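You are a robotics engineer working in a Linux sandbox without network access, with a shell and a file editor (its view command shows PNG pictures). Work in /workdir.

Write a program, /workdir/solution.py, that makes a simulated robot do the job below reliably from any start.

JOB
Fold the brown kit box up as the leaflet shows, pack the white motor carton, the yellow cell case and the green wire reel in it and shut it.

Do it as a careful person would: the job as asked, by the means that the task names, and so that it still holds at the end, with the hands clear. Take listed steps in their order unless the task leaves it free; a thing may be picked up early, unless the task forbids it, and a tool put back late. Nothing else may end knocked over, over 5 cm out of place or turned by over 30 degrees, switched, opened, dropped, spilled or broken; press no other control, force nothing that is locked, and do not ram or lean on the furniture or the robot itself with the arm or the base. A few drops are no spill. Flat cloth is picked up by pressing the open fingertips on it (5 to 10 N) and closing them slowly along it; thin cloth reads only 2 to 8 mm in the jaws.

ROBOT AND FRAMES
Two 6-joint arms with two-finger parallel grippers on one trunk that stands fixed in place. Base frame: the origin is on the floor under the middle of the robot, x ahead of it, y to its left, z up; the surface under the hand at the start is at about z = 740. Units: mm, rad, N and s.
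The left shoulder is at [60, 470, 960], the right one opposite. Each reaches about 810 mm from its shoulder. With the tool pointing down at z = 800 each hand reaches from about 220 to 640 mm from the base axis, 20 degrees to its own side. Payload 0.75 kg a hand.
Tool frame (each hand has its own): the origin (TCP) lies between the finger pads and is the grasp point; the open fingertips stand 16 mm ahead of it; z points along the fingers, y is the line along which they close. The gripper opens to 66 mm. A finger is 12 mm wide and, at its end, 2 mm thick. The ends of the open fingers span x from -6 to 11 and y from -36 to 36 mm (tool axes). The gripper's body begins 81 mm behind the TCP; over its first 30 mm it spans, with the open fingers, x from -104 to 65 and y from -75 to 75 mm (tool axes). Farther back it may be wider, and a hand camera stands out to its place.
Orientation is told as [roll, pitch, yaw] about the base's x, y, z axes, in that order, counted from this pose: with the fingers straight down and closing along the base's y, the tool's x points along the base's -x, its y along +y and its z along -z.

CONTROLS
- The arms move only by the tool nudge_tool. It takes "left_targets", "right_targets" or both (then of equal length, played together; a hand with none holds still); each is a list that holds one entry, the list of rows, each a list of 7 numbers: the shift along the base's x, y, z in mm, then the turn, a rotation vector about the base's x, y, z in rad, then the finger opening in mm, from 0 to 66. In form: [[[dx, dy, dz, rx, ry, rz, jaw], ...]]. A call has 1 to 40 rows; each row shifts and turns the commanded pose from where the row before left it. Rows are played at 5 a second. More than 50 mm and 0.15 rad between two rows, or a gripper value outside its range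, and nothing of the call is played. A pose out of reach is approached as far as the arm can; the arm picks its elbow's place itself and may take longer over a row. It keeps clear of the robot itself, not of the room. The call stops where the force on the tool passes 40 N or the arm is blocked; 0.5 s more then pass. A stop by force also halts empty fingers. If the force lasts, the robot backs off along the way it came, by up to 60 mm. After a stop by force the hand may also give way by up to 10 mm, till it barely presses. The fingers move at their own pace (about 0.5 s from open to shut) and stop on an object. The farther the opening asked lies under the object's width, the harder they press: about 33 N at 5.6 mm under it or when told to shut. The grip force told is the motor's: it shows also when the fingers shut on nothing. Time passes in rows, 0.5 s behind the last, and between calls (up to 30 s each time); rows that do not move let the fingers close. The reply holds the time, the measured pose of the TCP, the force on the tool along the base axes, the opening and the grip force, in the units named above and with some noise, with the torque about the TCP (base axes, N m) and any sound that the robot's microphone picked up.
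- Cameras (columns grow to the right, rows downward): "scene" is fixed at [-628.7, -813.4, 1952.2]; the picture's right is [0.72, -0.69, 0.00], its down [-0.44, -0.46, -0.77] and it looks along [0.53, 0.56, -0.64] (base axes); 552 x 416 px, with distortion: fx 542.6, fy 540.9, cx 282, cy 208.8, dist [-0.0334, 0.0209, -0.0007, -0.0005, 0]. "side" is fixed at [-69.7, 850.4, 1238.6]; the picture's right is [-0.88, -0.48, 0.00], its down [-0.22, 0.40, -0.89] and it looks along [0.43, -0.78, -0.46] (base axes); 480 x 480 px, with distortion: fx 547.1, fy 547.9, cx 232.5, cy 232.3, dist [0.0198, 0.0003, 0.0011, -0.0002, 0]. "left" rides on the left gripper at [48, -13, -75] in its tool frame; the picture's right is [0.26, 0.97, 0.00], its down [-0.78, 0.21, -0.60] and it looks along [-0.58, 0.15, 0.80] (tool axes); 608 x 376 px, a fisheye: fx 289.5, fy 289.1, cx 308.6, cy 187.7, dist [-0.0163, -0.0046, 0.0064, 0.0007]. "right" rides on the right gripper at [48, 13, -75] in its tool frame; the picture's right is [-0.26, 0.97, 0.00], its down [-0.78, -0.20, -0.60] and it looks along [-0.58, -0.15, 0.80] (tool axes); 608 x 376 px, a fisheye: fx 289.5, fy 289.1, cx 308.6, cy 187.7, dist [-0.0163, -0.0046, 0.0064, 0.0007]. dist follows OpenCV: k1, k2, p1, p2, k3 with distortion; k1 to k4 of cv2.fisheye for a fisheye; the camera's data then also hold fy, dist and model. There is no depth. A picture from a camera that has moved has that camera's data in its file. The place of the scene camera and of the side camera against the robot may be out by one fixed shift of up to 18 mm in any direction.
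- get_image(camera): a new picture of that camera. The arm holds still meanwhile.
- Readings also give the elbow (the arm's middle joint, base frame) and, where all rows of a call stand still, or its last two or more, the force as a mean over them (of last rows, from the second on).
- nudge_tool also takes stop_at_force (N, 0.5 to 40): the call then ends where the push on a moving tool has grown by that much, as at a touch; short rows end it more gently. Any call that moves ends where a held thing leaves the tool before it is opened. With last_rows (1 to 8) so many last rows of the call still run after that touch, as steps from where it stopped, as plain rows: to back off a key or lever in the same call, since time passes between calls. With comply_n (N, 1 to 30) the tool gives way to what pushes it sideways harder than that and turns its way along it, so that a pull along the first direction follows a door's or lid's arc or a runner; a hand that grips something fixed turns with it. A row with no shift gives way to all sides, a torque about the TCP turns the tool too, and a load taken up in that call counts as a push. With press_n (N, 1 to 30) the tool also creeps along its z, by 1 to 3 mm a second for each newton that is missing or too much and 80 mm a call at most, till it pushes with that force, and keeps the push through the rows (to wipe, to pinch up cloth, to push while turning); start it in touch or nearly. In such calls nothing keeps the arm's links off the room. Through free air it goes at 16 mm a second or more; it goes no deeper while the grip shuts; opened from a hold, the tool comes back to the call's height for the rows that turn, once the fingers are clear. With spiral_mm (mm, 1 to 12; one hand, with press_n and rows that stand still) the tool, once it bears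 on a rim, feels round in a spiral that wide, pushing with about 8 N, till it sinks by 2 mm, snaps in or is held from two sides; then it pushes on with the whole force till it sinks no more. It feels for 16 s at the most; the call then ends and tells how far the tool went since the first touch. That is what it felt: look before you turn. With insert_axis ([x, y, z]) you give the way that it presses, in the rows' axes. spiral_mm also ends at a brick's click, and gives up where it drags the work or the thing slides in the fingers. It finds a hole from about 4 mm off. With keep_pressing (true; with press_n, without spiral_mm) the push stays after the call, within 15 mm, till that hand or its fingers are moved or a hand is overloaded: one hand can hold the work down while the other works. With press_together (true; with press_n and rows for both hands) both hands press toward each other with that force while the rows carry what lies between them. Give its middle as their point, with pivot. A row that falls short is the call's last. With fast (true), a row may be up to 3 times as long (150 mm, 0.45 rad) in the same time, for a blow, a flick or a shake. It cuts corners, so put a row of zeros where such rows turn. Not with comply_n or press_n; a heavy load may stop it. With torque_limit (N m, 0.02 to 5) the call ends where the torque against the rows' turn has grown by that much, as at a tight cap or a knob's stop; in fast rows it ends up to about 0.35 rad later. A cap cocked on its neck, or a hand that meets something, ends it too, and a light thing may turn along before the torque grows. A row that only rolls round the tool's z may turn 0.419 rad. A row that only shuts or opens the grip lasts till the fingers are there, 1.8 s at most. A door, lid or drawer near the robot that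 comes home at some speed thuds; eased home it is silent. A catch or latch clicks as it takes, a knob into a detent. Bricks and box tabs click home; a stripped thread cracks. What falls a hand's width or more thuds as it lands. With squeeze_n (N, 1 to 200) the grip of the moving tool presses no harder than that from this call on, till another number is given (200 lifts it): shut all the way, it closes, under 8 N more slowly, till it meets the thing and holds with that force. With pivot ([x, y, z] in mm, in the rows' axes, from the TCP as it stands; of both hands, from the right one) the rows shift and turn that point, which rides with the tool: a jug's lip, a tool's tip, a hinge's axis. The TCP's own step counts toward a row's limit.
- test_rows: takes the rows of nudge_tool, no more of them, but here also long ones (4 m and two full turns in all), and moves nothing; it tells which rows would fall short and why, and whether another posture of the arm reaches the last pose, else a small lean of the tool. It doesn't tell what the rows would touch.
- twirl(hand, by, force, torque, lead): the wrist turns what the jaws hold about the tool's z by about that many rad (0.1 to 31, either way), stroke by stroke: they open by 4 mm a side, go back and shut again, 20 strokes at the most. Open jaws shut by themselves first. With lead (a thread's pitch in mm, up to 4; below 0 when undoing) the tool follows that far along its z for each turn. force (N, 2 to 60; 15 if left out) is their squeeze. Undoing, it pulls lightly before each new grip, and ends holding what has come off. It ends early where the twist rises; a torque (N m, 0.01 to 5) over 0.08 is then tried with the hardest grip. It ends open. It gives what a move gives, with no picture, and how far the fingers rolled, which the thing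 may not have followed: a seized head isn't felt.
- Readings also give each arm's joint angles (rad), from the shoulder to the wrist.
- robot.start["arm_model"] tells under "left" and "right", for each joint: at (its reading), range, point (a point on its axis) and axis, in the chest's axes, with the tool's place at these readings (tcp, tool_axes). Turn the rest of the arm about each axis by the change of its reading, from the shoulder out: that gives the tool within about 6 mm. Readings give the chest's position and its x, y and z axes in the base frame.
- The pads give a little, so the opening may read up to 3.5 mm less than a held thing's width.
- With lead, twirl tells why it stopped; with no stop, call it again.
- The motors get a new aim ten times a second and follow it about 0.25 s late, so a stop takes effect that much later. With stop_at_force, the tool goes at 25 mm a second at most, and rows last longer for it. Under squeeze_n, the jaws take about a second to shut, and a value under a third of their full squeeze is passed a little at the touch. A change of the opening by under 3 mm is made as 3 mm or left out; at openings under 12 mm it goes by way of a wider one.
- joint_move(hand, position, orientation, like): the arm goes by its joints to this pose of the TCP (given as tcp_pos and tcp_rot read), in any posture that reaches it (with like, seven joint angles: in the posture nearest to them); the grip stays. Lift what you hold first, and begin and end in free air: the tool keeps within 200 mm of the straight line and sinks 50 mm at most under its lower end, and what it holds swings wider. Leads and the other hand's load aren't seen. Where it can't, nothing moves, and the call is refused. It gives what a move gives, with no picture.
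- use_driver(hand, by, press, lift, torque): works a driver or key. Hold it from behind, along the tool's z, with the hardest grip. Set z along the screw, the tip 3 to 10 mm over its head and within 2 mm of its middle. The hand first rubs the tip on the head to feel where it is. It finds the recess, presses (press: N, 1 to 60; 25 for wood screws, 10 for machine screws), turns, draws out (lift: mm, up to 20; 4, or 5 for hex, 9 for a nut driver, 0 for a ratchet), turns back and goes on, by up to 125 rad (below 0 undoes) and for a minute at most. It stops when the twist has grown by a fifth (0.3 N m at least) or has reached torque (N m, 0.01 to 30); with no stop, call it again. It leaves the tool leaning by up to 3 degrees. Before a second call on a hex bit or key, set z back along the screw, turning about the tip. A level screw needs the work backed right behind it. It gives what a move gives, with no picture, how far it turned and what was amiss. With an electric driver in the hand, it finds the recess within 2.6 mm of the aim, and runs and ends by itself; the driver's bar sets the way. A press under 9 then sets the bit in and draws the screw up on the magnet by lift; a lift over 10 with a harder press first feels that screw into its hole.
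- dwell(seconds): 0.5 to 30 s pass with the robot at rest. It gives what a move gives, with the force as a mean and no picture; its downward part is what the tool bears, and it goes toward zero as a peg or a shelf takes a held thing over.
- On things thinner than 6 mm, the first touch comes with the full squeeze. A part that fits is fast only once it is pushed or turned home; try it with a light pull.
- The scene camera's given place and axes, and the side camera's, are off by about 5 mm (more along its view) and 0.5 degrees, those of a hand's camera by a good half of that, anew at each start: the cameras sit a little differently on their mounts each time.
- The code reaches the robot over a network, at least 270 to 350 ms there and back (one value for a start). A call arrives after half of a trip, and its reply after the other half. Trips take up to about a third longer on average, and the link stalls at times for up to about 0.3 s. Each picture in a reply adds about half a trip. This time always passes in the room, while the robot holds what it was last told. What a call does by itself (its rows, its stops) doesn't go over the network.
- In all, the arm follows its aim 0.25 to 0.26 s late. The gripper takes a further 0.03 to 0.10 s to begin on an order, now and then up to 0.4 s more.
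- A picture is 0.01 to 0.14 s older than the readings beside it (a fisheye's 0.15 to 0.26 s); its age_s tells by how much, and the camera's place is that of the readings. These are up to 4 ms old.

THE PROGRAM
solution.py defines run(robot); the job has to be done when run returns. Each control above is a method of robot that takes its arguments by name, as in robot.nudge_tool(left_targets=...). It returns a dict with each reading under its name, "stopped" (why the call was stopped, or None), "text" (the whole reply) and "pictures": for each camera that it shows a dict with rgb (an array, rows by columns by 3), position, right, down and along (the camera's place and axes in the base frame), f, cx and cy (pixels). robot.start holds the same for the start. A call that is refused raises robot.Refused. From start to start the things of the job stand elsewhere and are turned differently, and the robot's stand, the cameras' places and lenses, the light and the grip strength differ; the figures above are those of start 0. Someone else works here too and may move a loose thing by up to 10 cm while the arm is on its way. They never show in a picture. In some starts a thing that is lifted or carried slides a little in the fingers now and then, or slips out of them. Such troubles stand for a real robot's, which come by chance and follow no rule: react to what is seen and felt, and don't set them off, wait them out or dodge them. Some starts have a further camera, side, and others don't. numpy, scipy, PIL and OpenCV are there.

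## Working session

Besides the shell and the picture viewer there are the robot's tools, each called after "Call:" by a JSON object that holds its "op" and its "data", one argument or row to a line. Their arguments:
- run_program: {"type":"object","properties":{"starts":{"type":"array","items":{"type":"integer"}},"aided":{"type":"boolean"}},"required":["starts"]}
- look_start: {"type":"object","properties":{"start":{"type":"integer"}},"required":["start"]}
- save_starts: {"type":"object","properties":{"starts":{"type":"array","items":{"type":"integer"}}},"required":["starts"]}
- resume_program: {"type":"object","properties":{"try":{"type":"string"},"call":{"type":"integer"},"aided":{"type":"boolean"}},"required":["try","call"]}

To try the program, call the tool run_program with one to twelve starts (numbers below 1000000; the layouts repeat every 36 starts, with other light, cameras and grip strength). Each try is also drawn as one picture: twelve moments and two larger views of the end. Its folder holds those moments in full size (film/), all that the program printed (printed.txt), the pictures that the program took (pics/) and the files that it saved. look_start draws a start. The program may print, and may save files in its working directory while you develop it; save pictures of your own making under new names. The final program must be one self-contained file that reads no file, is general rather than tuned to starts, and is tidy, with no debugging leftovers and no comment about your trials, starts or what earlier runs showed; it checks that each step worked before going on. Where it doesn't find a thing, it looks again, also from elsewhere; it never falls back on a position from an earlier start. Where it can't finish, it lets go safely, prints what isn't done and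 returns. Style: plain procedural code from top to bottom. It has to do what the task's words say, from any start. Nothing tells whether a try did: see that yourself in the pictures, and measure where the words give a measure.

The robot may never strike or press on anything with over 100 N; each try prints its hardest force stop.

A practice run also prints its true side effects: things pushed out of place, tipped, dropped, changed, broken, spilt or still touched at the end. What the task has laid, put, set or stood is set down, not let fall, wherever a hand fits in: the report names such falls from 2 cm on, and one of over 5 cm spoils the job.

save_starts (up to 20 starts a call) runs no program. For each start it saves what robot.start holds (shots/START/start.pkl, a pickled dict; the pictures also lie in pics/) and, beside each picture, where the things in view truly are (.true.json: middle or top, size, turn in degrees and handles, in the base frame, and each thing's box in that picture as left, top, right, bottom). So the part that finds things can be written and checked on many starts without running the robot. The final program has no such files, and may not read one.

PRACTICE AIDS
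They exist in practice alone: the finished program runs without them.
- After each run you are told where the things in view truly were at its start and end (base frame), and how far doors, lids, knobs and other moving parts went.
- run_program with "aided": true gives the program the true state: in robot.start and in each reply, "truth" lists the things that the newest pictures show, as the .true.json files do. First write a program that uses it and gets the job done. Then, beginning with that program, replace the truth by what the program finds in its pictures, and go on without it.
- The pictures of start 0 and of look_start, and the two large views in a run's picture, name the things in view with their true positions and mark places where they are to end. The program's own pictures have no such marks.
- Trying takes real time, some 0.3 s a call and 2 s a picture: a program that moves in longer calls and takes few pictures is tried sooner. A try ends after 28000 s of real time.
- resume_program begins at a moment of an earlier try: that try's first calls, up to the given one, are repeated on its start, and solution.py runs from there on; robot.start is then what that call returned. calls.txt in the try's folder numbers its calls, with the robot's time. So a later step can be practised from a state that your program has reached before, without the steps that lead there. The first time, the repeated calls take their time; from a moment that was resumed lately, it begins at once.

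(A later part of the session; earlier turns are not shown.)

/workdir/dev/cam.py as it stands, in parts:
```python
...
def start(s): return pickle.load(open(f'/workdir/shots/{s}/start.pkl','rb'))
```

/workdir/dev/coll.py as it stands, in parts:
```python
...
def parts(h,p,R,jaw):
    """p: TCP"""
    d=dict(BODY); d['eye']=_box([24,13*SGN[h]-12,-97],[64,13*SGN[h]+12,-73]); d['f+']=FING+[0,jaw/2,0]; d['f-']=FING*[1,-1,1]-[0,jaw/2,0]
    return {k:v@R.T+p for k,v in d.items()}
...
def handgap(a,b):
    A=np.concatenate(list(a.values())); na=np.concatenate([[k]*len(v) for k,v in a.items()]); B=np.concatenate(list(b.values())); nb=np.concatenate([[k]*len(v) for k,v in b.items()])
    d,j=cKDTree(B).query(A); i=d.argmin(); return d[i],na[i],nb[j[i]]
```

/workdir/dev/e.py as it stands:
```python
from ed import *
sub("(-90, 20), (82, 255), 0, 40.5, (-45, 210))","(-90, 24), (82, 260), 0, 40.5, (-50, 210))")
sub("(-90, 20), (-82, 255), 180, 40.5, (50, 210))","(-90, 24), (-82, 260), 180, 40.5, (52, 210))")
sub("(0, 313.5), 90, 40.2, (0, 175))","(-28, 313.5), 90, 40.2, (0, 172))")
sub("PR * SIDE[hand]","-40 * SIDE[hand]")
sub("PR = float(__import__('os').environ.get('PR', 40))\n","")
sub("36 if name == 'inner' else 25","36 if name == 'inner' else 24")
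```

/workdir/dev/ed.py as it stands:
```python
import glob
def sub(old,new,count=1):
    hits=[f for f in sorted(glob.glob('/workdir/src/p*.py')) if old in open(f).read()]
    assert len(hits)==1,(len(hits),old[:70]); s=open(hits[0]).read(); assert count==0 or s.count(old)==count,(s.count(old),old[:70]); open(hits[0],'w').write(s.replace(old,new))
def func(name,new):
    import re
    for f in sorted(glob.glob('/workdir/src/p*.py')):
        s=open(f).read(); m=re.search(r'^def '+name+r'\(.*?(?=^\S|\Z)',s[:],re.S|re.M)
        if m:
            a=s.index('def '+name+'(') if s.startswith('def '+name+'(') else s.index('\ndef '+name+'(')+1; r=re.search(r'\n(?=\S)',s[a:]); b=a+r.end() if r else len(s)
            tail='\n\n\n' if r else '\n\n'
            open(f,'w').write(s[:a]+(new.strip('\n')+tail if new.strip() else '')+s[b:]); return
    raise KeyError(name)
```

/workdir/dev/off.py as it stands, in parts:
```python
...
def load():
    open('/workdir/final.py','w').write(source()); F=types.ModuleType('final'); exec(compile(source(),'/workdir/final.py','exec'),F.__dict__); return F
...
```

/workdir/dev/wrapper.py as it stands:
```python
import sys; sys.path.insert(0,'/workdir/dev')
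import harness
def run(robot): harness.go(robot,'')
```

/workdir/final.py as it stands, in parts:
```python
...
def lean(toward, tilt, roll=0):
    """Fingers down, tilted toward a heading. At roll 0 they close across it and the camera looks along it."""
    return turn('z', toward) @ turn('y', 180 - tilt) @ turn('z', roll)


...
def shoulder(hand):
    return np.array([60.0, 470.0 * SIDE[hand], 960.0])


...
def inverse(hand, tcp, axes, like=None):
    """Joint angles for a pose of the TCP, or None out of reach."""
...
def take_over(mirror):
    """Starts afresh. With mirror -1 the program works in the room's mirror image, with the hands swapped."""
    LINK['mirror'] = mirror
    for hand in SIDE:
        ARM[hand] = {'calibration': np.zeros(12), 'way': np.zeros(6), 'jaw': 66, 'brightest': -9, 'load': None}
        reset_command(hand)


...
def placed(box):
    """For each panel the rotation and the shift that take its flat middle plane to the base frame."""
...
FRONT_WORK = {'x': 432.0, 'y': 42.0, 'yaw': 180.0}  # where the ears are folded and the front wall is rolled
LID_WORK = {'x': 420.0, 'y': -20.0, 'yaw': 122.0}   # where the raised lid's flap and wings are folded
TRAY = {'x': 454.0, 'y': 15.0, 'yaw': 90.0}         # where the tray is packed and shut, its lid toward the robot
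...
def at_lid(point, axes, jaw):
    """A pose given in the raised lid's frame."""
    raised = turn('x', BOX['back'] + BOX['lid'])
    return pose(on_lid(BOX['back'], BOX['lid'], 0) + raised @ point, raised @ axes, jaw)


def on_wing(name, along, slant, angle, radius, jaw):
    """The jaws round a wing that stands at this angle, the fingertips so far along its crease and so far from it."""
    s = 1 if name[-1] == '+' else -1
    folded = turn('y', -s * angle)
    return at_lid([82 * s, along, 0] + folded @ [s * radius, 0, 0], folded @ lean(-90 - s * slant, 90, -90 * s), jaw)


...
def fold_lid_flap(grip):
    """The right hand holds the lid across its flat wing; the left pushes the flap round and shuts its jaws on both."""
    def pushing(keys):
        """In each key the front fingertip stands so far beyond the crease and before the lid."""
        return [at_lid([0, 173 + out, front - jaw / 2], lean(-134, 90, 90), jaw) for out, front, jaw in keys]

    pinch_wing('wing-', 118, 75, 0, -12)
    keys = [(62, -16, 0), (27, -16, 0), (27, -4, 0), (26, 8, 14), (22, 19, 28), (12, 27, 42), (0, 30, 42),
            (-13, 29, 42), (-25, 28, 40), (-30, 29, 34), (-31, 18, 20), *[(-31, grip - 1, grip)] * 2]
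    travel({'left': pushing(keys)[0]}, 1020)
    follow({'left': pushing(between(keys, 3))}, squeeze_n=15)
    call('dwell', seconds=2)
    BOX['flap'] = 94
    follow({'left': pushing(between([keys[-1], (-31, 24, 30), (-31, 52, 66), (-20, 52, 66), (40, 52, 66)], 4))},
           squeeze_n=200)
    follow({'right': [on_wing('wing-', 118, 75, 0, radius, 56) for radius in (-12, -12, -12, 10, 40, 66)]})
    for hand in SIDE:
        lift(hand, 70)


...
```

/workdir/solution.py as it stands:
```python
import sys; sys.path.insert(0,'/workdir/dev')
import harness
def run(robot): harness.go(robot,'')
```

```bash
cd /workdir; sed -i -E "s/^(func|sub)\('p[0-9]_[a-z]+\.py',/\1(/" /tmp/e.py; cd dev; PYTHONPATH=. python /tmp/e.py; python -c "import off; off.load()"; cd ..; awk 'length>120' final.py; cd dev; python dry2.py 40 fold_lid pack | uniq -c | tail -5; cat dry2.py
```

```text
      1 fold_lid_flap  l            reach     min 0 under 2: 20/40  under 0: 0 [-0.4 -0.5  0.4]
      1 fold_lid_flap  l far        ik        min -1 under 0: 19/40  under 0: 19 [-0.3 -0.6  0.7]
      1 fold_lid_flap  l +1         ik        min -1 under 0: 3/40  under 0: 3 [-0.7 -1.   0.3]
"""margins of the commanded poses (platform, reach, joint limits) over real calibrations and box offsets: python dry2.py [n] [steps]"""
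import sys,glob,pickle,traceback,itertools; sys.path.insert(0,'/workdir/dev')
import numpy as np, off, cam, coll
from scipy.spatial import ConvexHull, cKDTree
F=off.load(); st=cam.start(14); rng=np.random.default_rng(1); N=int(sys.argv[1]); steps=sys.argv[2:] or ['fold_tray','fold_lid','pack','shut']
try: CAL=pickle.load(open('/workdir/cache/cals.pkl','rb'))
except Exception:
    CAL=[{h:[x for x in pickle.load(open(f,'rb')) if x['kind']=='mark'][-1]['st']['ARM'][h]['calibration'] for h in F.SIDE} for f in sorted(glob.glob('/workdir/runs/09[459]_start*/rec.pkl'))]; pickle.dump(CAL,open('/workdir/cache/cals.pkl','wb'))
PTS={(h,j):np.concatenate(list(coll.parts(h,np.zeros(3),np.eye(3),j).values()))[::2] for h in F.SIDE for j in range(0,67,6)}
W={}; DS=[]
def where():
    f=[x for x in traceback.extract_stack() if x.filename.endswith('final.py') and x.name not in('follow','travel','lift','work','<lambda>','<listcomp>','<genexpr>','both')]
    a=[x.f_locals.get('name','') for x,_ in traceback.walk_stack(sys._getframe()) if x.f_code.co_name in('bend_flap','fold_ear','carry','fold_wing')]
    return (f[-1].name if f else 'post')+' '+(a[0] if a else '')
def note(k,w,v): W.setdefault((w,k),{}); W[w,k][RUN]=min(W[w,k].get(RUN,999),v)
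class R:
    class Refused(Exception): pass
    def rep(s): return {**st,'text':'','stopped':None,'left_gripper_force':10,'right_gripper_force':10,**{h+'_joint angles':list(np.insert(F.ARM[h]['q'],2,0)) for h in F.SIDE}}
    def test_rows(s,**k): return {'text':''}
    def dwell(s,**k): return s.rep()
    def nudge_tool(s,**k): return s.rep()
row0=F.command_row
def row(h,*a):
    try: r=row0(h,*a)
    except F.Trouble: 
        q=F.inverse(h,a[0]-a[1]@F.TIP,a[1],F.ARM[h]['q']); m=q is not None and np.r_[q-F.ARM[h]['calibration'][:6]-F.JOINT_LOW,F.JOINT_HIGH-q+F.ARM[h]['calibration'][:6]]
        note('ik',CUR+' '+h[0]+(' far' if q is None else ' '+'-+'[m.argmin()//6]+str(m.argmin()%6)),-1); return [0]*7
    p,A=F.ARM[h]['command']; v=PTS[h,int(r[6]/6+.5)*6]@A.T+p; w=CUR+' '+h[0]
    note('platform',w,(np.hypot(np.maximum(v[:,0]-178,0),np.maximum(v[:,2]-830,0))+np.minimum(0,np.maximum(v[:,0]-178,v[:,2]-830))).min())
    note('reach',w,606-np.linalg.norm(p-199.7*A[:,2]-F.shoulder(h))); q=F.inverse(h,p,A,F.ARM[h]['q'])
    if q is not None: m=np.r_[q-F.JOINT_LOW,F.JOINT_HIGH-q]; note('limit',w+' '+'-+'[m.argmin()//6]+str(m.argmin()%6),100*m.min())
    return r
F.command_row=row; fol0=F.follow
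def follow(*a,**k):
    global CUR; CUR=where(); fol0(*a,**k)
F.follow=follow
def gap(h):
    n=[x.name for x in traceback.extract_stack()]
    if n[-2]=='take_wall': return sys._getframe(1).f_locals['thickness']
    return 55 if 'start_flap' in n else sys._getframe(1).f_locals['width'] if 'check_hold' in n else 3 if {'fold_ear','pinch_wing'}&set(n) else 9
F.has_eased_off=lambda:False; F.filtered=lambda v:v; F.gap=gap; F.take_picture=lambda h:None; F.fit_box=lambda v,b,*a:(b,0,100,100); F.find_item=lambda v,n,*a:(F.ITEM[n],2*(F.BOX['back']<80))
def look(*c):
    if F.BOX['front']>40: F.BOX.update(front=90,top=90,inner=90)
    if 20<F.BOX['back']<60: F.BOX.update(back=36,lid=13)
    F.travel({h:F.post(h) for h in F.SIDE})
F.look=look; bring0=F.bring_to
def bring(place,within=10):
    bring0(place,within); F.BOX.update({k:place[k]+s*m for k,s,m in zip(('x','y','yaw'),D,(within-.1,within-.1,within/3.65))})
F.bring_to=bring
for RUN in range(N):
    F.LINK.update(robot=R(),reply=st,heard='',packed=False,pressed=False); F.take_over(1); D=rng.choice([-1,1,-1,1,0],3); DS.append(D)
    for h in F.SIDE: F.ARM[h]['calibration']=CAL[RUN%len(CAL)][h]
    F.BOX.update(dict.fromkeys(list(F.PANELS)[1:],0.),**F.WORK); F.ITEM.update({'wire reel':np.array([400,400,0.]),'motor carton':np.array([500,400,30.]),'cell case':np.array([400,-400,0.])}); F.LINK['seen']=dict(F.BOX)
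    if steps[0]!='fold_tray': F.BOX.update({k:90 for k in F.BOX if k.startswith(('side','front','top','inner','back ear'))})
    if steps[0] in('pack','shut'): F.BOX.update(F.TRAY,back=38,lid=16,flap=97,**{'wing+':75,'wing-':75})
    if steps[0]=='drag':
        b=cam.truth(RUN%36)['brown kit box']; m=abs(F.wrapped(b['yaw']))<90; F.BOX.update(x=b['centre'][0]+(RUN>35)*rng.uniform(-60,60),y=b['centre'][1]*(-1 if m else 1)+(RUN>35)*rng.uniform(-70,70),yaw=180-b['yaw'] if m else b['yaw']); F.drag=lambda:F.drag_blank(F.WORK)
    look()
    try:
        for s in steps: getattr(F,s)()
    except F.Trouble as e: print(RUN,e)
for (w,k),v in W.items():
    ds=np.array([DS[i] for i in v]); v=np.array(list(v.values())); lim={'platform':10,'reach':2,'limit':0,'ik':0}[k]
    if v.min()<lim: print(f'{w:28s}{k:9s} min {v.min():.0f} under {lim}: {(v<lim).sum()}/{N}  under 0: {(v<0).sum()}',ds[v<lim].mean(0).round(1))
```

```bash
cd /workdir; ls -t dev | head -20; cat dev/coll.py; sed -n 1,60p dev/dry.py; sed -n 44,150p src/p2_move.py
```

```text
lb3.py
__pycache__
dry2.py
dry.py
lb.py
harness.py
lb2.py
src_ctx22
resume_wrapper_445.py
ws.py
solution_resume_backup.py
x20.py
src_good121
src_ctx19
fl_eval.py
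mk_flaps.py
s.sh
src_ctx18
src_ctx17
it.py
from boxm import *
def _box(lo,hi,ds=12):
    g=[np.linspace(a,b,max(2,int((b-a)/ds)+2)) for a,b in zip(lo,hi)]; P=np.stack(np.meshgrid(*g,indexing='ij'),-1).reshape(-1,3)
    return P[((P==lo)|(P==hi)).any(1)]
def _finger():
    out=[]
    for z in list(np.arange(16,-20,-3.))+list(np.arange(-20,-80,-6.)):
        x0=np.interp(-z,[-16,55,62,80],[-2,-31,-24,-24]); x1=np.interp(-z,[-16,25,45,58,64,80],[8,19,26,26,18,18]); y0=np.interp(-z,[-16,5,70],[0,0,6]); y1=np.interp(-z,[-16,30,45,80],[2,23,27,28])
        for x in np.linspace(x0,x1,4): out+=[(x,y0,z),(x,y1,z)]
        out+=[(x0,(y0+y1)/2,z),(x1,(y0+y1)/2,z)]
    return np.array(out)
FING=_finger()
BODY={'rail':_box([-42,-77,-108],[-5,77,-74]),'body':_box([-42,-22,-140],[26,22,-81]),'d405':np.r_[_box([-106,-24,-140],[-62,24,-88]),_box([-120,-24,-140],[-100,24,-110])],'wrist':_box([-35,-35,-225],[35,35,-140],20)}
def parts(h,p,R,jaw):
    """p: TCP"""
    d=dict(BODY); d['eye']=_box([24,13*SGN[h]-12,-97],[64,13*SGN[h]+12,-73]); d['f+']=FING+[0,jaw/2,0]; d['f-']=FING*[1,-1,1]-[0,jaw/2,0]
    return {k:v@R.T+p for k,v in d.items()}
from scipy.spatial import cKDTree
def handgap(a,b):
    A=np.concatenate(list(a.values())); na=np.concatenate([[k]*len(v) for k,v in a.items()]); B=np.concatenate(list(b.values())); nb=np.concatenate([[k]*len(v) for k,v in b.items()])
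    d,j=cKDTree(B).query(A); i=d.argmin(); return d[i],na[i],nb[j[i]]
"""kinematic dry run of the folding and packing steps with a perfect look: python dev/dry.py [dx dy dyaw]"""
import sys,os; sys.path.insert(0,'/workdir/dev')
import numpy as np, off, cam, mock, coll
F=off.load(); os.makedirs('/tmp/mock',exist_ok=True); os.chdir('/tmp/mock')
d=[float(a) for a in sys.argv[1:4]] or [0,0,0]; s=int(sys.argv[4]) if len(sys.argv)>4 else 14
st=cam.start(s); T=cam.truth(s); m=mock.Mock(st,[]); import traceback,builtins
def pr(*a): f=[x for x in traceback.extract_stack() if x.filename.endswith('final.py') and x.name not in('follow','travel','lift')]; builtins.print(f[-1].name,f[-1].lineno,*a[2:])
mock.print=pr
F.LINK.update(robot=m,reply=st,heard='',packed=False,pressed=False); F.take_over(1)
def gap(h):
    n=[x.name for x in traceback.extract_stack()]
    if n[-2]=='take_wall': return sys._getframe(1).f_locals['thickness']
    if 'start_flap' in n: return 55
    if 'check_hold' in n: return sys._getframe(1).f_locals['width']
    return 3 if {'fold_ear','pinch_wing'}&set(n) else 9
F.gap=gap; F.has_eased_off=lambda:False
from scipy.spatial import cKDTree
CELLS=np.argwhere(F.PANEL_MAP[::4,::4]<255)*4; CP=F.PANEL_MAP[CELLS[:,0],CELLS[:,1]]; CX=np.c_[CELLS[:,::-1]-400.,np.zeros(len(CELLS))]; fol0=F.follow
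def follow(paths,**k):
    n=max(len(p) for p in paths.values()); P={h:(paths[h]+paths[h][-1:]*n)[:n] if h in paths else [(*F.aim(h),F.ARM[h]['jaw'])]*n for h in F.SIDE}
    A,O=F.placed(F.BOX); tree=cKDTree(np.einsum('nij,nj->ni',A[CP],CX)+O[CP]); w=(99,); b=(99,); low=(99,); q2=0
    for i in range(n):
        C={h:coll.parts(h,P[h][i][0]-P[h][i][1]@F.TIP,P[h][i][1],P[h][i][2]) for h in F.SIDE}; w=min(w,coll.handgap(C['left'],C['right']))
        for h in paths:
            for part,v in C[h].items():
                if part[0]!='f': dd,j=tree.query(v); b=min(b,(dd.min(),h,part,list(F.PANELS)[CP[j[dd.argmin()]]])); low=min(low,(v[:,2].min()-740,h,part))
    out=[t%v for t,v,lim in (('aim hands %.0f %s %s',w,20),('box %.0f %s %s %s',b,10),('low %.0f %s %s',low,12)) if v[0]<lim] 
    if out: pr(0,0,out)
    return fol0(paths,**k)
F.follow=follow; st['left_gripper_force']=st['right_gripper_force']=10; m.start.update(st)
F.filtered=lambda v:v; F.take_picture=lambda h:None; F.fit_box=lambda v,b,*a:(b,0,100,100); look0=F.look
def look(*c):
    if F.BOX['front']>40: F.BOX.update(front=90,top=90,inner=90)
    if 20<F.BOX['back']<60: F.BOX.update(back=36,lid=13)
    if any(F.lies_at(p,1) for p in (F.WORK,F.FRONT_WORK,F.LID_WORK,F.TRAY)):
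        for k,v in zip(('x','y','yaw'),d): F.BOX[k]+=v
    F.travel({h:F.post(h) for h in F.SIDE})
F.look=look; F.find_item=lambda v,n,*a:(F.ITEM[n],2*(F.BOX['back']<80))
b=T['brown kit box']; F.BOX.update(dict.fromkeys(list(F.PANELS)[1:],0.),x=b['centre'][0],y=b['centre'][1],yaw=b['yaw'])
for n,k in {'wire reel':'green wire reel','motor carton':'white motor carton','cell case':'yellow cell case'}.items(): F.ITEM[n]=np.r_[T[k]['centre'][:2],T[k]['yaw']]
F.LINK['seen']=dict(F.BOX); F.look(); (F.BOX.update(F.WORK,**{k:90 for k in F.BOX if k.startswith(("side","front","top","inner","back ear"))}) if os.environ.get("L") else F.fold_tray()); F.fold_lid(); os.environ.get("L") and sys.exit(); F.pack(); F.shut(); print('ok',m.n,'calls',round(m.t))
        ARM[hand] = {'calibration': np.zeros(12), 'way': np.zeros(6), 'jaw': 66, 'brightest': -9, 'load': None}
        reset_command(hand)


def command_row(hand, tip, axes, jaw, push=(0, 0, 0), at=TIP):
    """A row that brings the fingertips truly there and pushes so at a point of the tool, for all the arm's give."""
    arm, push = ARM[hand], np.array(push, float)
    offsets = arm['calibration'][:6]
    q = inverse(hand, tip - axes @ TIP, axes, arm['q'] + offsets)
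    if q is None or (q - offsets < JOINT_LOW).any() or (q - offsets > JOINT_HIGH).any():
        raise Trouble(f'the {real(hand)} hand cannot reach the place')
    step = q - offsets - arm['q'] + 0.25 * joint_torques(hand, q, push - arm['push'], at) / STIFFNESS
    moved = np.clip(np.abs(step) / 0.0015, 0, 1)
    way = (1 - moved) * arm['way'] + moved * np.sign(step)
    arm.update(q=q - offsets, way=way, push=push, jaw=jaw, last=(tip, axes, jaw, push, at))
    own = weight(hand, q)
    band = DEAD_BAND + LOADED_BAND * np.abs(own - joint_torques(hand, q, push, at))
    if push[2] < -7:    # a firm press has to outweigh the shoulder's friction while that joint lifts
        push = push + [0, 0, 800 * min(0, way[1]) * STIFFNESS[1] * band[1] / np.hypot(*(tip - shoulder(hand))[:2])]
    lead = band * way + joint_torques(hand, q, push, at) / STIFFNESS - SAG * own
    (old_tcp, old_axes), (tcp, tool) = arm['command'], forward(hand, arm['q'] + lead)
    shift, spin = tcp - old_tcp, rotvec(tool @ old_axes.T)
    shift, spin = unit(shift) * min(np.linalg.norm(shift), 49), unit(spin) * min(np.linalg.norm(spin), 0.148)
    arm['command'] = old_tcp + shift, rotation(spin) @ old_axes
    m = LINK['mirror']
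    return np.r_[shift * [1, m, 1], spin * [m, 1, m], jaw].tolist()


def has_eased_off():
    """Whether a hand that should press hard hardly presses: overloaded between two calls, the robot lets up untold."""
    return any(ARM[hand]['push'][2] < -18 and LINK['reply'][real(hand) + '_force'][2] < 6 for hand in SIDE)


def follow(paths, **options):
    """Plays each hand's path of (tip, axes, jaw[, push[, at]]); a shorter path holds its end."""
    count = max(len(path) for path in paths.values())
    paths = {hand: (path + path[-1:] * count)[:count] for hand, path in paths.items()}
    for start in range(0, count, 40):
        kept = {hand: dict(ARM[hand]) for hand in paths}
        try:
            rows = {real(hand) + '_targets': [[command_row(hand, *pose) for pose in path[start:start + 40]]]
                    for hand, path in paths.items()}
            if 'would fall short' in call('test_rows', **rows)['text']:
                raise Trouble('a pose is out of reach')
            reply = call('nudge_tool', **rows, **options)
        except (Trouble, LINK['robot'].Refused) as why:
            ARM.update(kept)
            raise Trouble(str(why)) from None
        stop = (reply['stopped'] or 'out of reach' in reply['text'] and 'a pose was out of reach'
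                or has_eased_off() and 'the robot has eased off')
        if stop:
            for hand in SIDE:
                reset_command(hand)
            if 'left the tool' not in stop:
                raise Trouble(stop)
            played = start + int(stop.split('row ')[1].split()[0])
            return follow({hand: paths[hand][min(played, count - 1):] if hand in paths else [ARM[hand]['last']]
                           for hand in SIDE}, **options)


def straight(start, end, jaw, twist=0.1):
    """A straight path between two poses."""
    shift, spin = end[0] - start[0], rotvec(end[1] @ start[1].T)
    count = int(max(np.linalg.norm(shift) / 35, np.linalg.norm(spin) / twist)) + 1
    return [(start[0] + shift * k, rotation(spin * k) @ start[1], jaw) for k in np.arange(1, count + 1) / count]


def swing(hand, start, end, jaw):
    """A free path whose turn follows the joints, so that the wrist never wraps round."""
    first = inverse(hand, start[0] - start[1] @ TIP, start[1], ARM[hand]['q'])
    last = inverse(hand, end[0] - end[1] @ TIP, end[1])
    if first is None or last is None:
        raise Trouble(f'the {real(hand)} hand cannot reach the place')
    poses = [forward(hand, first + (last - first) * k)[1] for k in np.linspace(0, 1, 9)]
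    spin = sum(np.linalg.norm(rotvec(a @ b.T)) for a, b in zip(poses, poses[1:]))
    count = int(max(np.linalg.norm(end[0] - start[0]) / 35, spin / 0.11)) + 1
    return [(start[0] + (end[0] - start[0]) * k, forward(hand, first + (last - first) * k)[1], jaw)
            for k in np.arange(1, count + 1) / count]


def correct_command(hand, before):
    """Learns from where a free hand has come to rest: a little from each joint that moved, all from a large error."""
    arm, q = ARM[hand], joints(hand)
    error = q - arm['q']
    arm['rests'] = 1 if np.linalg.norm(tip_pose(hand, q)[0] - aim(hand)[0]) > 13 else arm['rests'] + 1
    if arm['rests'] > 1:
        telling = (np.abs(arm['way']) > 0.9) & (np.abs(q - before) > 0.001)
        error = np.clip(error, -0.02, 0.02) * telling / min(arm['rests'], 4)
    (tcp, axes), (wanted, wanted_axes) = forward(hand, arm['q'] + error), forward(hand, arm['q'])
    arm['command'] = arm['command'][0] + tcp - wanted, axes @ wanted_axes.T @ arm['command'][1]


def travel(goals, height=845):
    """Takes each hand up, over and down to its (tip, axes, jaw)."""
    paths, before = {}, {hand: joints(hand) for hand in goals}
    for hand, (tip, axes, jaw, *_) in goals.items():
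        here = aim(hand)
        above = eased(hand, np.r_[here[0][:2], max(here[0][2], height)], here[1])
        over = eased(hand, np.r_[tip[:2], max(tip[2], height)], axes)
        path = straight(here, above, ARM[hand]['jaw']) + swing(hand, above, over, jaw)
        path += straight(over, (tip, axes), jaw)
        path = [here] + [(*eased(hand, *step[:2]), step[2]) for step in path[:-1]] + path[-1:] * 2
        paths[hand] = [step for a, b in zip(path, path[1:]) for step in straight(a, b, b[2], 0.135)]
    follow(paths)
    for hand in goals:
        correct_command(hand, before[hand])
```

```bash
cd /workdir/dev; cat > x23.py <<'E'
import sys; sys.path.insert(0,'/workdir/dev')
import numpy as np, off, cam, coll, itertools
from scipy.spatial import cKDTree
F=off.load(); st=cam.start(14); F.LINK.update(robot=None,reply=st,heard=''); F.take_over(1)
CELLS=np.argwhere(F.PANEL_MAP[::3,::3]<255)*3; CP=F.PANEL_MAP[CELLS[:,0],CELLS[:,1]]; CX=np.c_[CELLS[:,::-1]-400.,np.zeros(len(CELLS))]
F.BOX.update(dict.fromkeys(list(F.PANELS)[1:],0.),**F.LID_WORK); F.BOX.update({k:90 for k in F.BOX if k.startswith(('side','front','top','inner','back ear'))}); F.BOX.update(back=43,lid=15,**{'wing+':73})
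keys=[((62,-16,0),0),((27,-16,0),0),((22,19,28),30),((0,30,42),90),((-25,28,40),130),((-31,9,10),162),((-31,52,66),96),((40,52,66),96)]
def ev(place,X,hd,rad=-30):
    F.BOX.update(place); reach=[]; cl=(99,); hg=(99,); lim=9
    r=F.on_wing('wing-',112,75,0,rad,0); R=coll.parts('right',r[0]-r[1]@F.TIP,r[1],3)
    for (out,front,jaw),fl in keys:
        tip,A=F.at_lid([X,173+out,front-jaw/2],F.lean(hd,90,90),jaw)[:2]; p=tip-A@F.TIP
        reach.append(606-np.linalg.norm(p-199.7*A[:,2]-F.shoulder('left'))); q=F.inverse('left',p,A)
        if q is not None: lim=min(lim,np.r_[q-F.JOINT_LOW,F.JOINT_HIGH-q].min())
        C=coll.parts('left',p,A,jaw); Ab,O=F.placed({**F.BOX,'flap':fl}); tree=cKDTree(np.einsum('nij,nj->ni',Ab[CP],CX)+O[CP])
        for k,v in C.items():
            if k[0]!='f': d,j=tree.query(v); cl=min(cl,(d.min(),k,list(F.PANELS)[CP[j[d.argmin()]]],out))
        hg=min(hg,coll.handgap(C,R))
    print(place,X,hd,'reach',np.round(reach).astype(int),'lim %.2f'%lim,'box %.0f %s %s %s'%cl,'hands %.0f %s %s'%hg)
for y in (-20,):
  for X in (0,-36,-46):
    for hd in (-126,-134,-142,-150): ev(dict(x=420,y=y,yaw=122),X,hd)
for x,y,yaw in ((420,-5,122),(410,-20,122),(420,-20,117),(420,-20,127),(410,-8,120)): ev(dict(x=x,y=y,yaw=yaw),-46,-134)
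E
python x23.py
```

```text
{'x': 420, 'y': -20, 'yaw': 122} 0 -126 reach [11 27 36 47 56 57 62 31] lim 0.27 box 17 eye lid -31 hands 54 f- f-
{'x': 420, 'y': -20, 'yaw': 122} 0 -134 reach [39 55 64 75 84 85 89 60] lim 0.42 box 12 eye lid -31 hands 55 f- f-
{'x': 420, 'y': -20, 'yaw': 122} 0 -142 reach [ 66  82  91 101 110 111 115  87] lim 0.51 box 8 eye lid -31 hands 56 f- f-
{'x': 420, 'y': -20, 'yaw': 122} 0 -150 reach [ 92 106 116 125 133 134 138 113] lim 0.55 box 5 eye wing+ -31 hands 57 f- f-
{'x': 420, 'y': -20, 'yaw': 122} -36 -126 reach [-19  -3   5  15  25  26  30   1] lim 0.12 box 6 eye flap -31 hands 29 f- f-
{'x': 420, 'y': -20, 'yaw': 122} -36 -134 reach [ 9 25 33 43 52 53 57 29] lim 0.23 box 1 eye flap -31 hands 28 f- f-
{'x': 420, 'y': -20, 'yaw': 122} -36 -142 reach [37 51 60 70 78 78 83 57] lim 0.37 box 1 eye flap -31 hands 28 f- f-
{'x': 420, 'y': -20, 'yaw': 122} -36 -150 reach [ 62  76  84  93 101 101 106  82] lim 0.45 box 1 eye lid 0 hands 27 f- f-
{'x': 420, 'y': -20, 'yaw': 122} -46 -126 reach [-27 -12  -4   7  16  17  21  -8] lim 0.16 box 6 eye flap -31 hands 24 f- f-
{'x': 420, 'y': -20, 'yaw': 122} -46 -134 reach [ 1 16 25 34 43 44 48 21] lim 0.11 box 1 eye flap -31 hands 23 f- f-
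{'x': 420, 'y': -20, 'yaw': 122} -46 -142 reach [28 43 51 61 69 69 74 48] lim 0.33 box 1 eye flap -25 hands 22 f- f-
{'x': 420, 'y': -20, 'yaw': 122} -46 -150 reach [53 67 76 84 92 92 97 73] lim 0.42 box 1 eye lid 0 hands 22 f- f-
{'x': 420, 'y': -5, 'yaw': 122} -46 -134 reach [16 31 39 49 58 59 63 35] lim 0.28 box 1 eye flap -31 hands 23 f- f-
{'x': 410, 'y': -20, 'yaw': 122} -46 -134 reach [ 1 17 25 35 44 45 49 21] lim 0.11 box 1 eye flap -31 hands 23 f- f-
{'x': 420, 'y': -20, 'yaw': 117} -46 -134 reach [31 46 52 61 69 70 73 48] lim 0.38 box 1 eye flap -31 hands 23 f- f-
{'x': 420, 'y': -20, 'yaw': 127} -46 -134 reach [-29 -12  -3   8  17  18  23  -6] lim 0.14 box 1 eye flap -31 hands 23 f- f-
{'x': 410, 'y': -8, 'yaw': 120} -46 -134 reach [25 40 48 58 66 67 71 44] lim 0.34 box 1 eye flap -31 hands 23 f- f-
```

```bash
cd /workdir/dev; sed -e "s/^W={}; DS=\[\]/W={}; DS=[]; import os; F.LID_WORK.update(eval(os.environ.get('LW','{}')))/" -e "s/'reach':2,/'reach':20,/; s/'limit':0,/'limit':8,/" dry2.py > dry3.py; for lw in "dict(y=-20,yaw=122)" "dict(y=-10,yaw=119)" ; do (LW=$lw python dry3.py 30 fold_lid | uniq -c | tail -14 > "/tmp/o_$lw") & done; wait; for lw in "dict(y=0,yaw=119)" "dict(y=-15,yaw=115)" ; do (LW=$lw python dry3.py 30 fold_lid | uniq -c | tail -14 > "/tmp/o_$lw") & done; wait; tail -n 20 /tmp/o_dict*
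```

```text
==> /tmp/o_dict(y=-10,yaw=119) <==
      1 raise_lid  r                reach     min 14 under 20: 5/30  under 0: 0 [0.8 1.  0. ]
      1 fold  l                     reach     min 13 under 20: 14/30  under 0: 0 [-0.3 -0.6  0.7]
      1 pinch_wing wing+ r          reach     min 13 under 20: 6/30  under 0: 0 [-0.3  1.  -1. ]
      1 fold_lid_flap  l            reach     min 4 under 20: 21/30  under 0: 0 [-0.1 -0.3  0.3]
      1 fold_lid_flap  l far        ik        min -1 under 0: 6/30  under 0: 6 [-0.3 -1.   1. ]

==> /tmp/o_dict(y=-15,yaw=115) <==
      1 raise_lid  r                reach     min 14 under 20: 5/30  under 0: 0 [0.8 1.  0. ]
      1 fold  l                     reach     min 13 under 20: 6/30  under 0: 0 [-0.3 -1.   1. ]
      1 fold  r                     reach     min 17 under 20: 2/30  under 0: 0 [ 0.5  1.  -1. ]
      1 pinch_wing wing+ r          reach     min 13 under 20: 16/30  under 0: 0 [ 0.2  0.5 -0.8]
      1 fold_wing wing+ r           reach     min 17 under 20: 2/30  under 0: 0 [ 0.5  1.  -1. ]
      1 fold_lid_flap  l            reach     min 13 under 20: 14/30  under 0: 0 [-0.3 -0.6  0.7]

==> /tmp/o_dict(y=-20,yaw=122) <==
      1 raise_lid  r                reach     min 14 under 20: 5/30  under 0: 0 [0.8 1.  0. ]
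      1 fold  l                     reach     min 13 under 20: 30/30  under 0: 0 [-0.   0.  -0.1]
      1 fold_lid_flap  l            reach     min 0 under 20: 30/30  under 0: 0 [-0.   0.  -0.1]
      1 fold_lid_flap  l +1         limit     min 2 under 8: 10/30  under 0: 0 [-0.2 -0.6  0.6]
      1 fold_lid_flap  l far        ik        min -1 under 0: 14/30  under 0: 14 [-0.3 -0.6  0.7]
      1 fold_lid_flap  l +1         ik        min -1 under 0: 1/30  under 0: 1 [-1. -1.  0.]

==> /tmp/o_dict(y=0,yaw=119) <==
      1 raise_lid  r                reach     min 14 under 20: 5/30  under 0: 0 [0.8 1.  0. ]
      1 fold  l                     reach     min 12 under 20: 8/30  under 0: 0 [-0.1 -0.8  1. ]
      1 fold  r                     reach     min 18 under 20: 1/30  under 0: 0 [ 1.  1. -1.]
      1 pinch_wing wing+ r          reach     min 13 under 20: 10/30  under 0: 0 [ 0.   0.6 -1. ]
      1 fold_wing wing+ r           reach     min 18 under 20: 1/30  under 0: 0 [ 1.  1. -1.]
      1 fold_lid_flap  l            reach     min 3 under 20: 14/30  under 0: 0 [-0.3 -0.6  0.7]
```

```bash
cd /workdir/dev; cat > /tmp/e.py <<'E'
from ed import *
sub("""        It keeps in line with the right hand's fingertips, else the lid would pivot between them.
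        \"\"\"
        return [at_lid([-46, 173 + out, front - jaw / 2], lean(-134, 90, 90), jaw) for out, front, jaw in keys]
""","""        While it pushes, it keeps in line with the right hand's fingertips, else the lid would pivot between them.
        \"\"\"
        return [at_lid([np.interp(out, [-31, -13], [-26, -44]), 173 + out, front - jaw / 2], lean(-131, 90, 90), jaw)
                for out, front, jaw in keys]
""")
sub("keys = [(62, -16, 0), (27","keys = [(54, -16, 0), (27")
sub("LID_WORK = {'x': 420.0, 'y': -20.0, 'yaw': 122.0}","LID_WORK = {'x': 420.0, 'y': -12.0, 'yaw': 116.0}")
E
PYTHONPATH=. python /tmp/e.py; python -c "import off; off.load()"; awk 'length>120' ../final.py; (python dry3.py 40 fold_lid pack | uniq -c | tail -14 > /tmp/a1 & L=1 python dry.py | uniq -c | tail -20 > /tmp/a2; wait); cat /tmp/a1 /tmp/a2
```

```text
      1 fold  l                     reach     min 13 under 20: 18/40  under 0: 0 [-0.4 -0.6  0.7]
      1 fold  r                     reach     min 18 under 20: 1/40  under 0: 0 [ 1.  1. -1.]
      1 pinch_wing wing+ r          reach     min 12 under 20: 21/40  under 0: 0 [ 0.1  0.4 -0.7]
      1 fold_wing wing+ r           reach     min 18 under 20: 1/40  under 0: 0 [ 1.  1. -1.]
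      1 fold_lid_flap  l            reach     min 5 under 20: 20/40  under 0: 0 [-0.4 -0.6  0.6]
      1 carry motor carton l        reach     min 5 under 20: 39/40  under 0: 0 [-0.1 -0.  -0. ]
      1 carry motor carton l +1     limit     min 4 under 8: 22/40  under 0: 0 [-0.1 -0.2  0. ]
      1 pack  l                     reach     min 13 under 20: 40/40  under 0: 0 [-0.1 -0.  -0. ]
      1 pack  r                     reach     min 13 under 20: 30/40  under 0: 0 [-0.1 -0.  -0.1]
      1 unpacked  l                 reach     min 13 under 20: 40/40  under 0: 0 [-0.1 -0.  -0. ]
      1 carry cell case r           reach     min 6 under 20: 29/40  under 0: 0 [-0.1 -0.1 -0.1]
      1 carry cell case l           reach     min 13 under 20: 40/40  under 0: 0 [-0.1 -0.  -0. ]
      1 carry cell case r +1        limit     min 4 under 8: 9/40  under 0: 0 [ 0.3  0.3 -0.1]
      1 carry wire reel l           reach     min 10 under 20: 40/40  under 0: 0 [-0.1 -0.  -0. ]
      1 fold_wing 1188 ['box 8 right rail flap']
      1 fold_lid_flap 1211 ['box 0 left body flap']
      1 fold_lid_flap 1213 ['box 0 left eye flap']
      1 fold_wing 1188 ['box 9 right eye flap']
```

```bash
cd /workdir; cp dev/wrapper.py solution.py
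```

```text
(no output)
```

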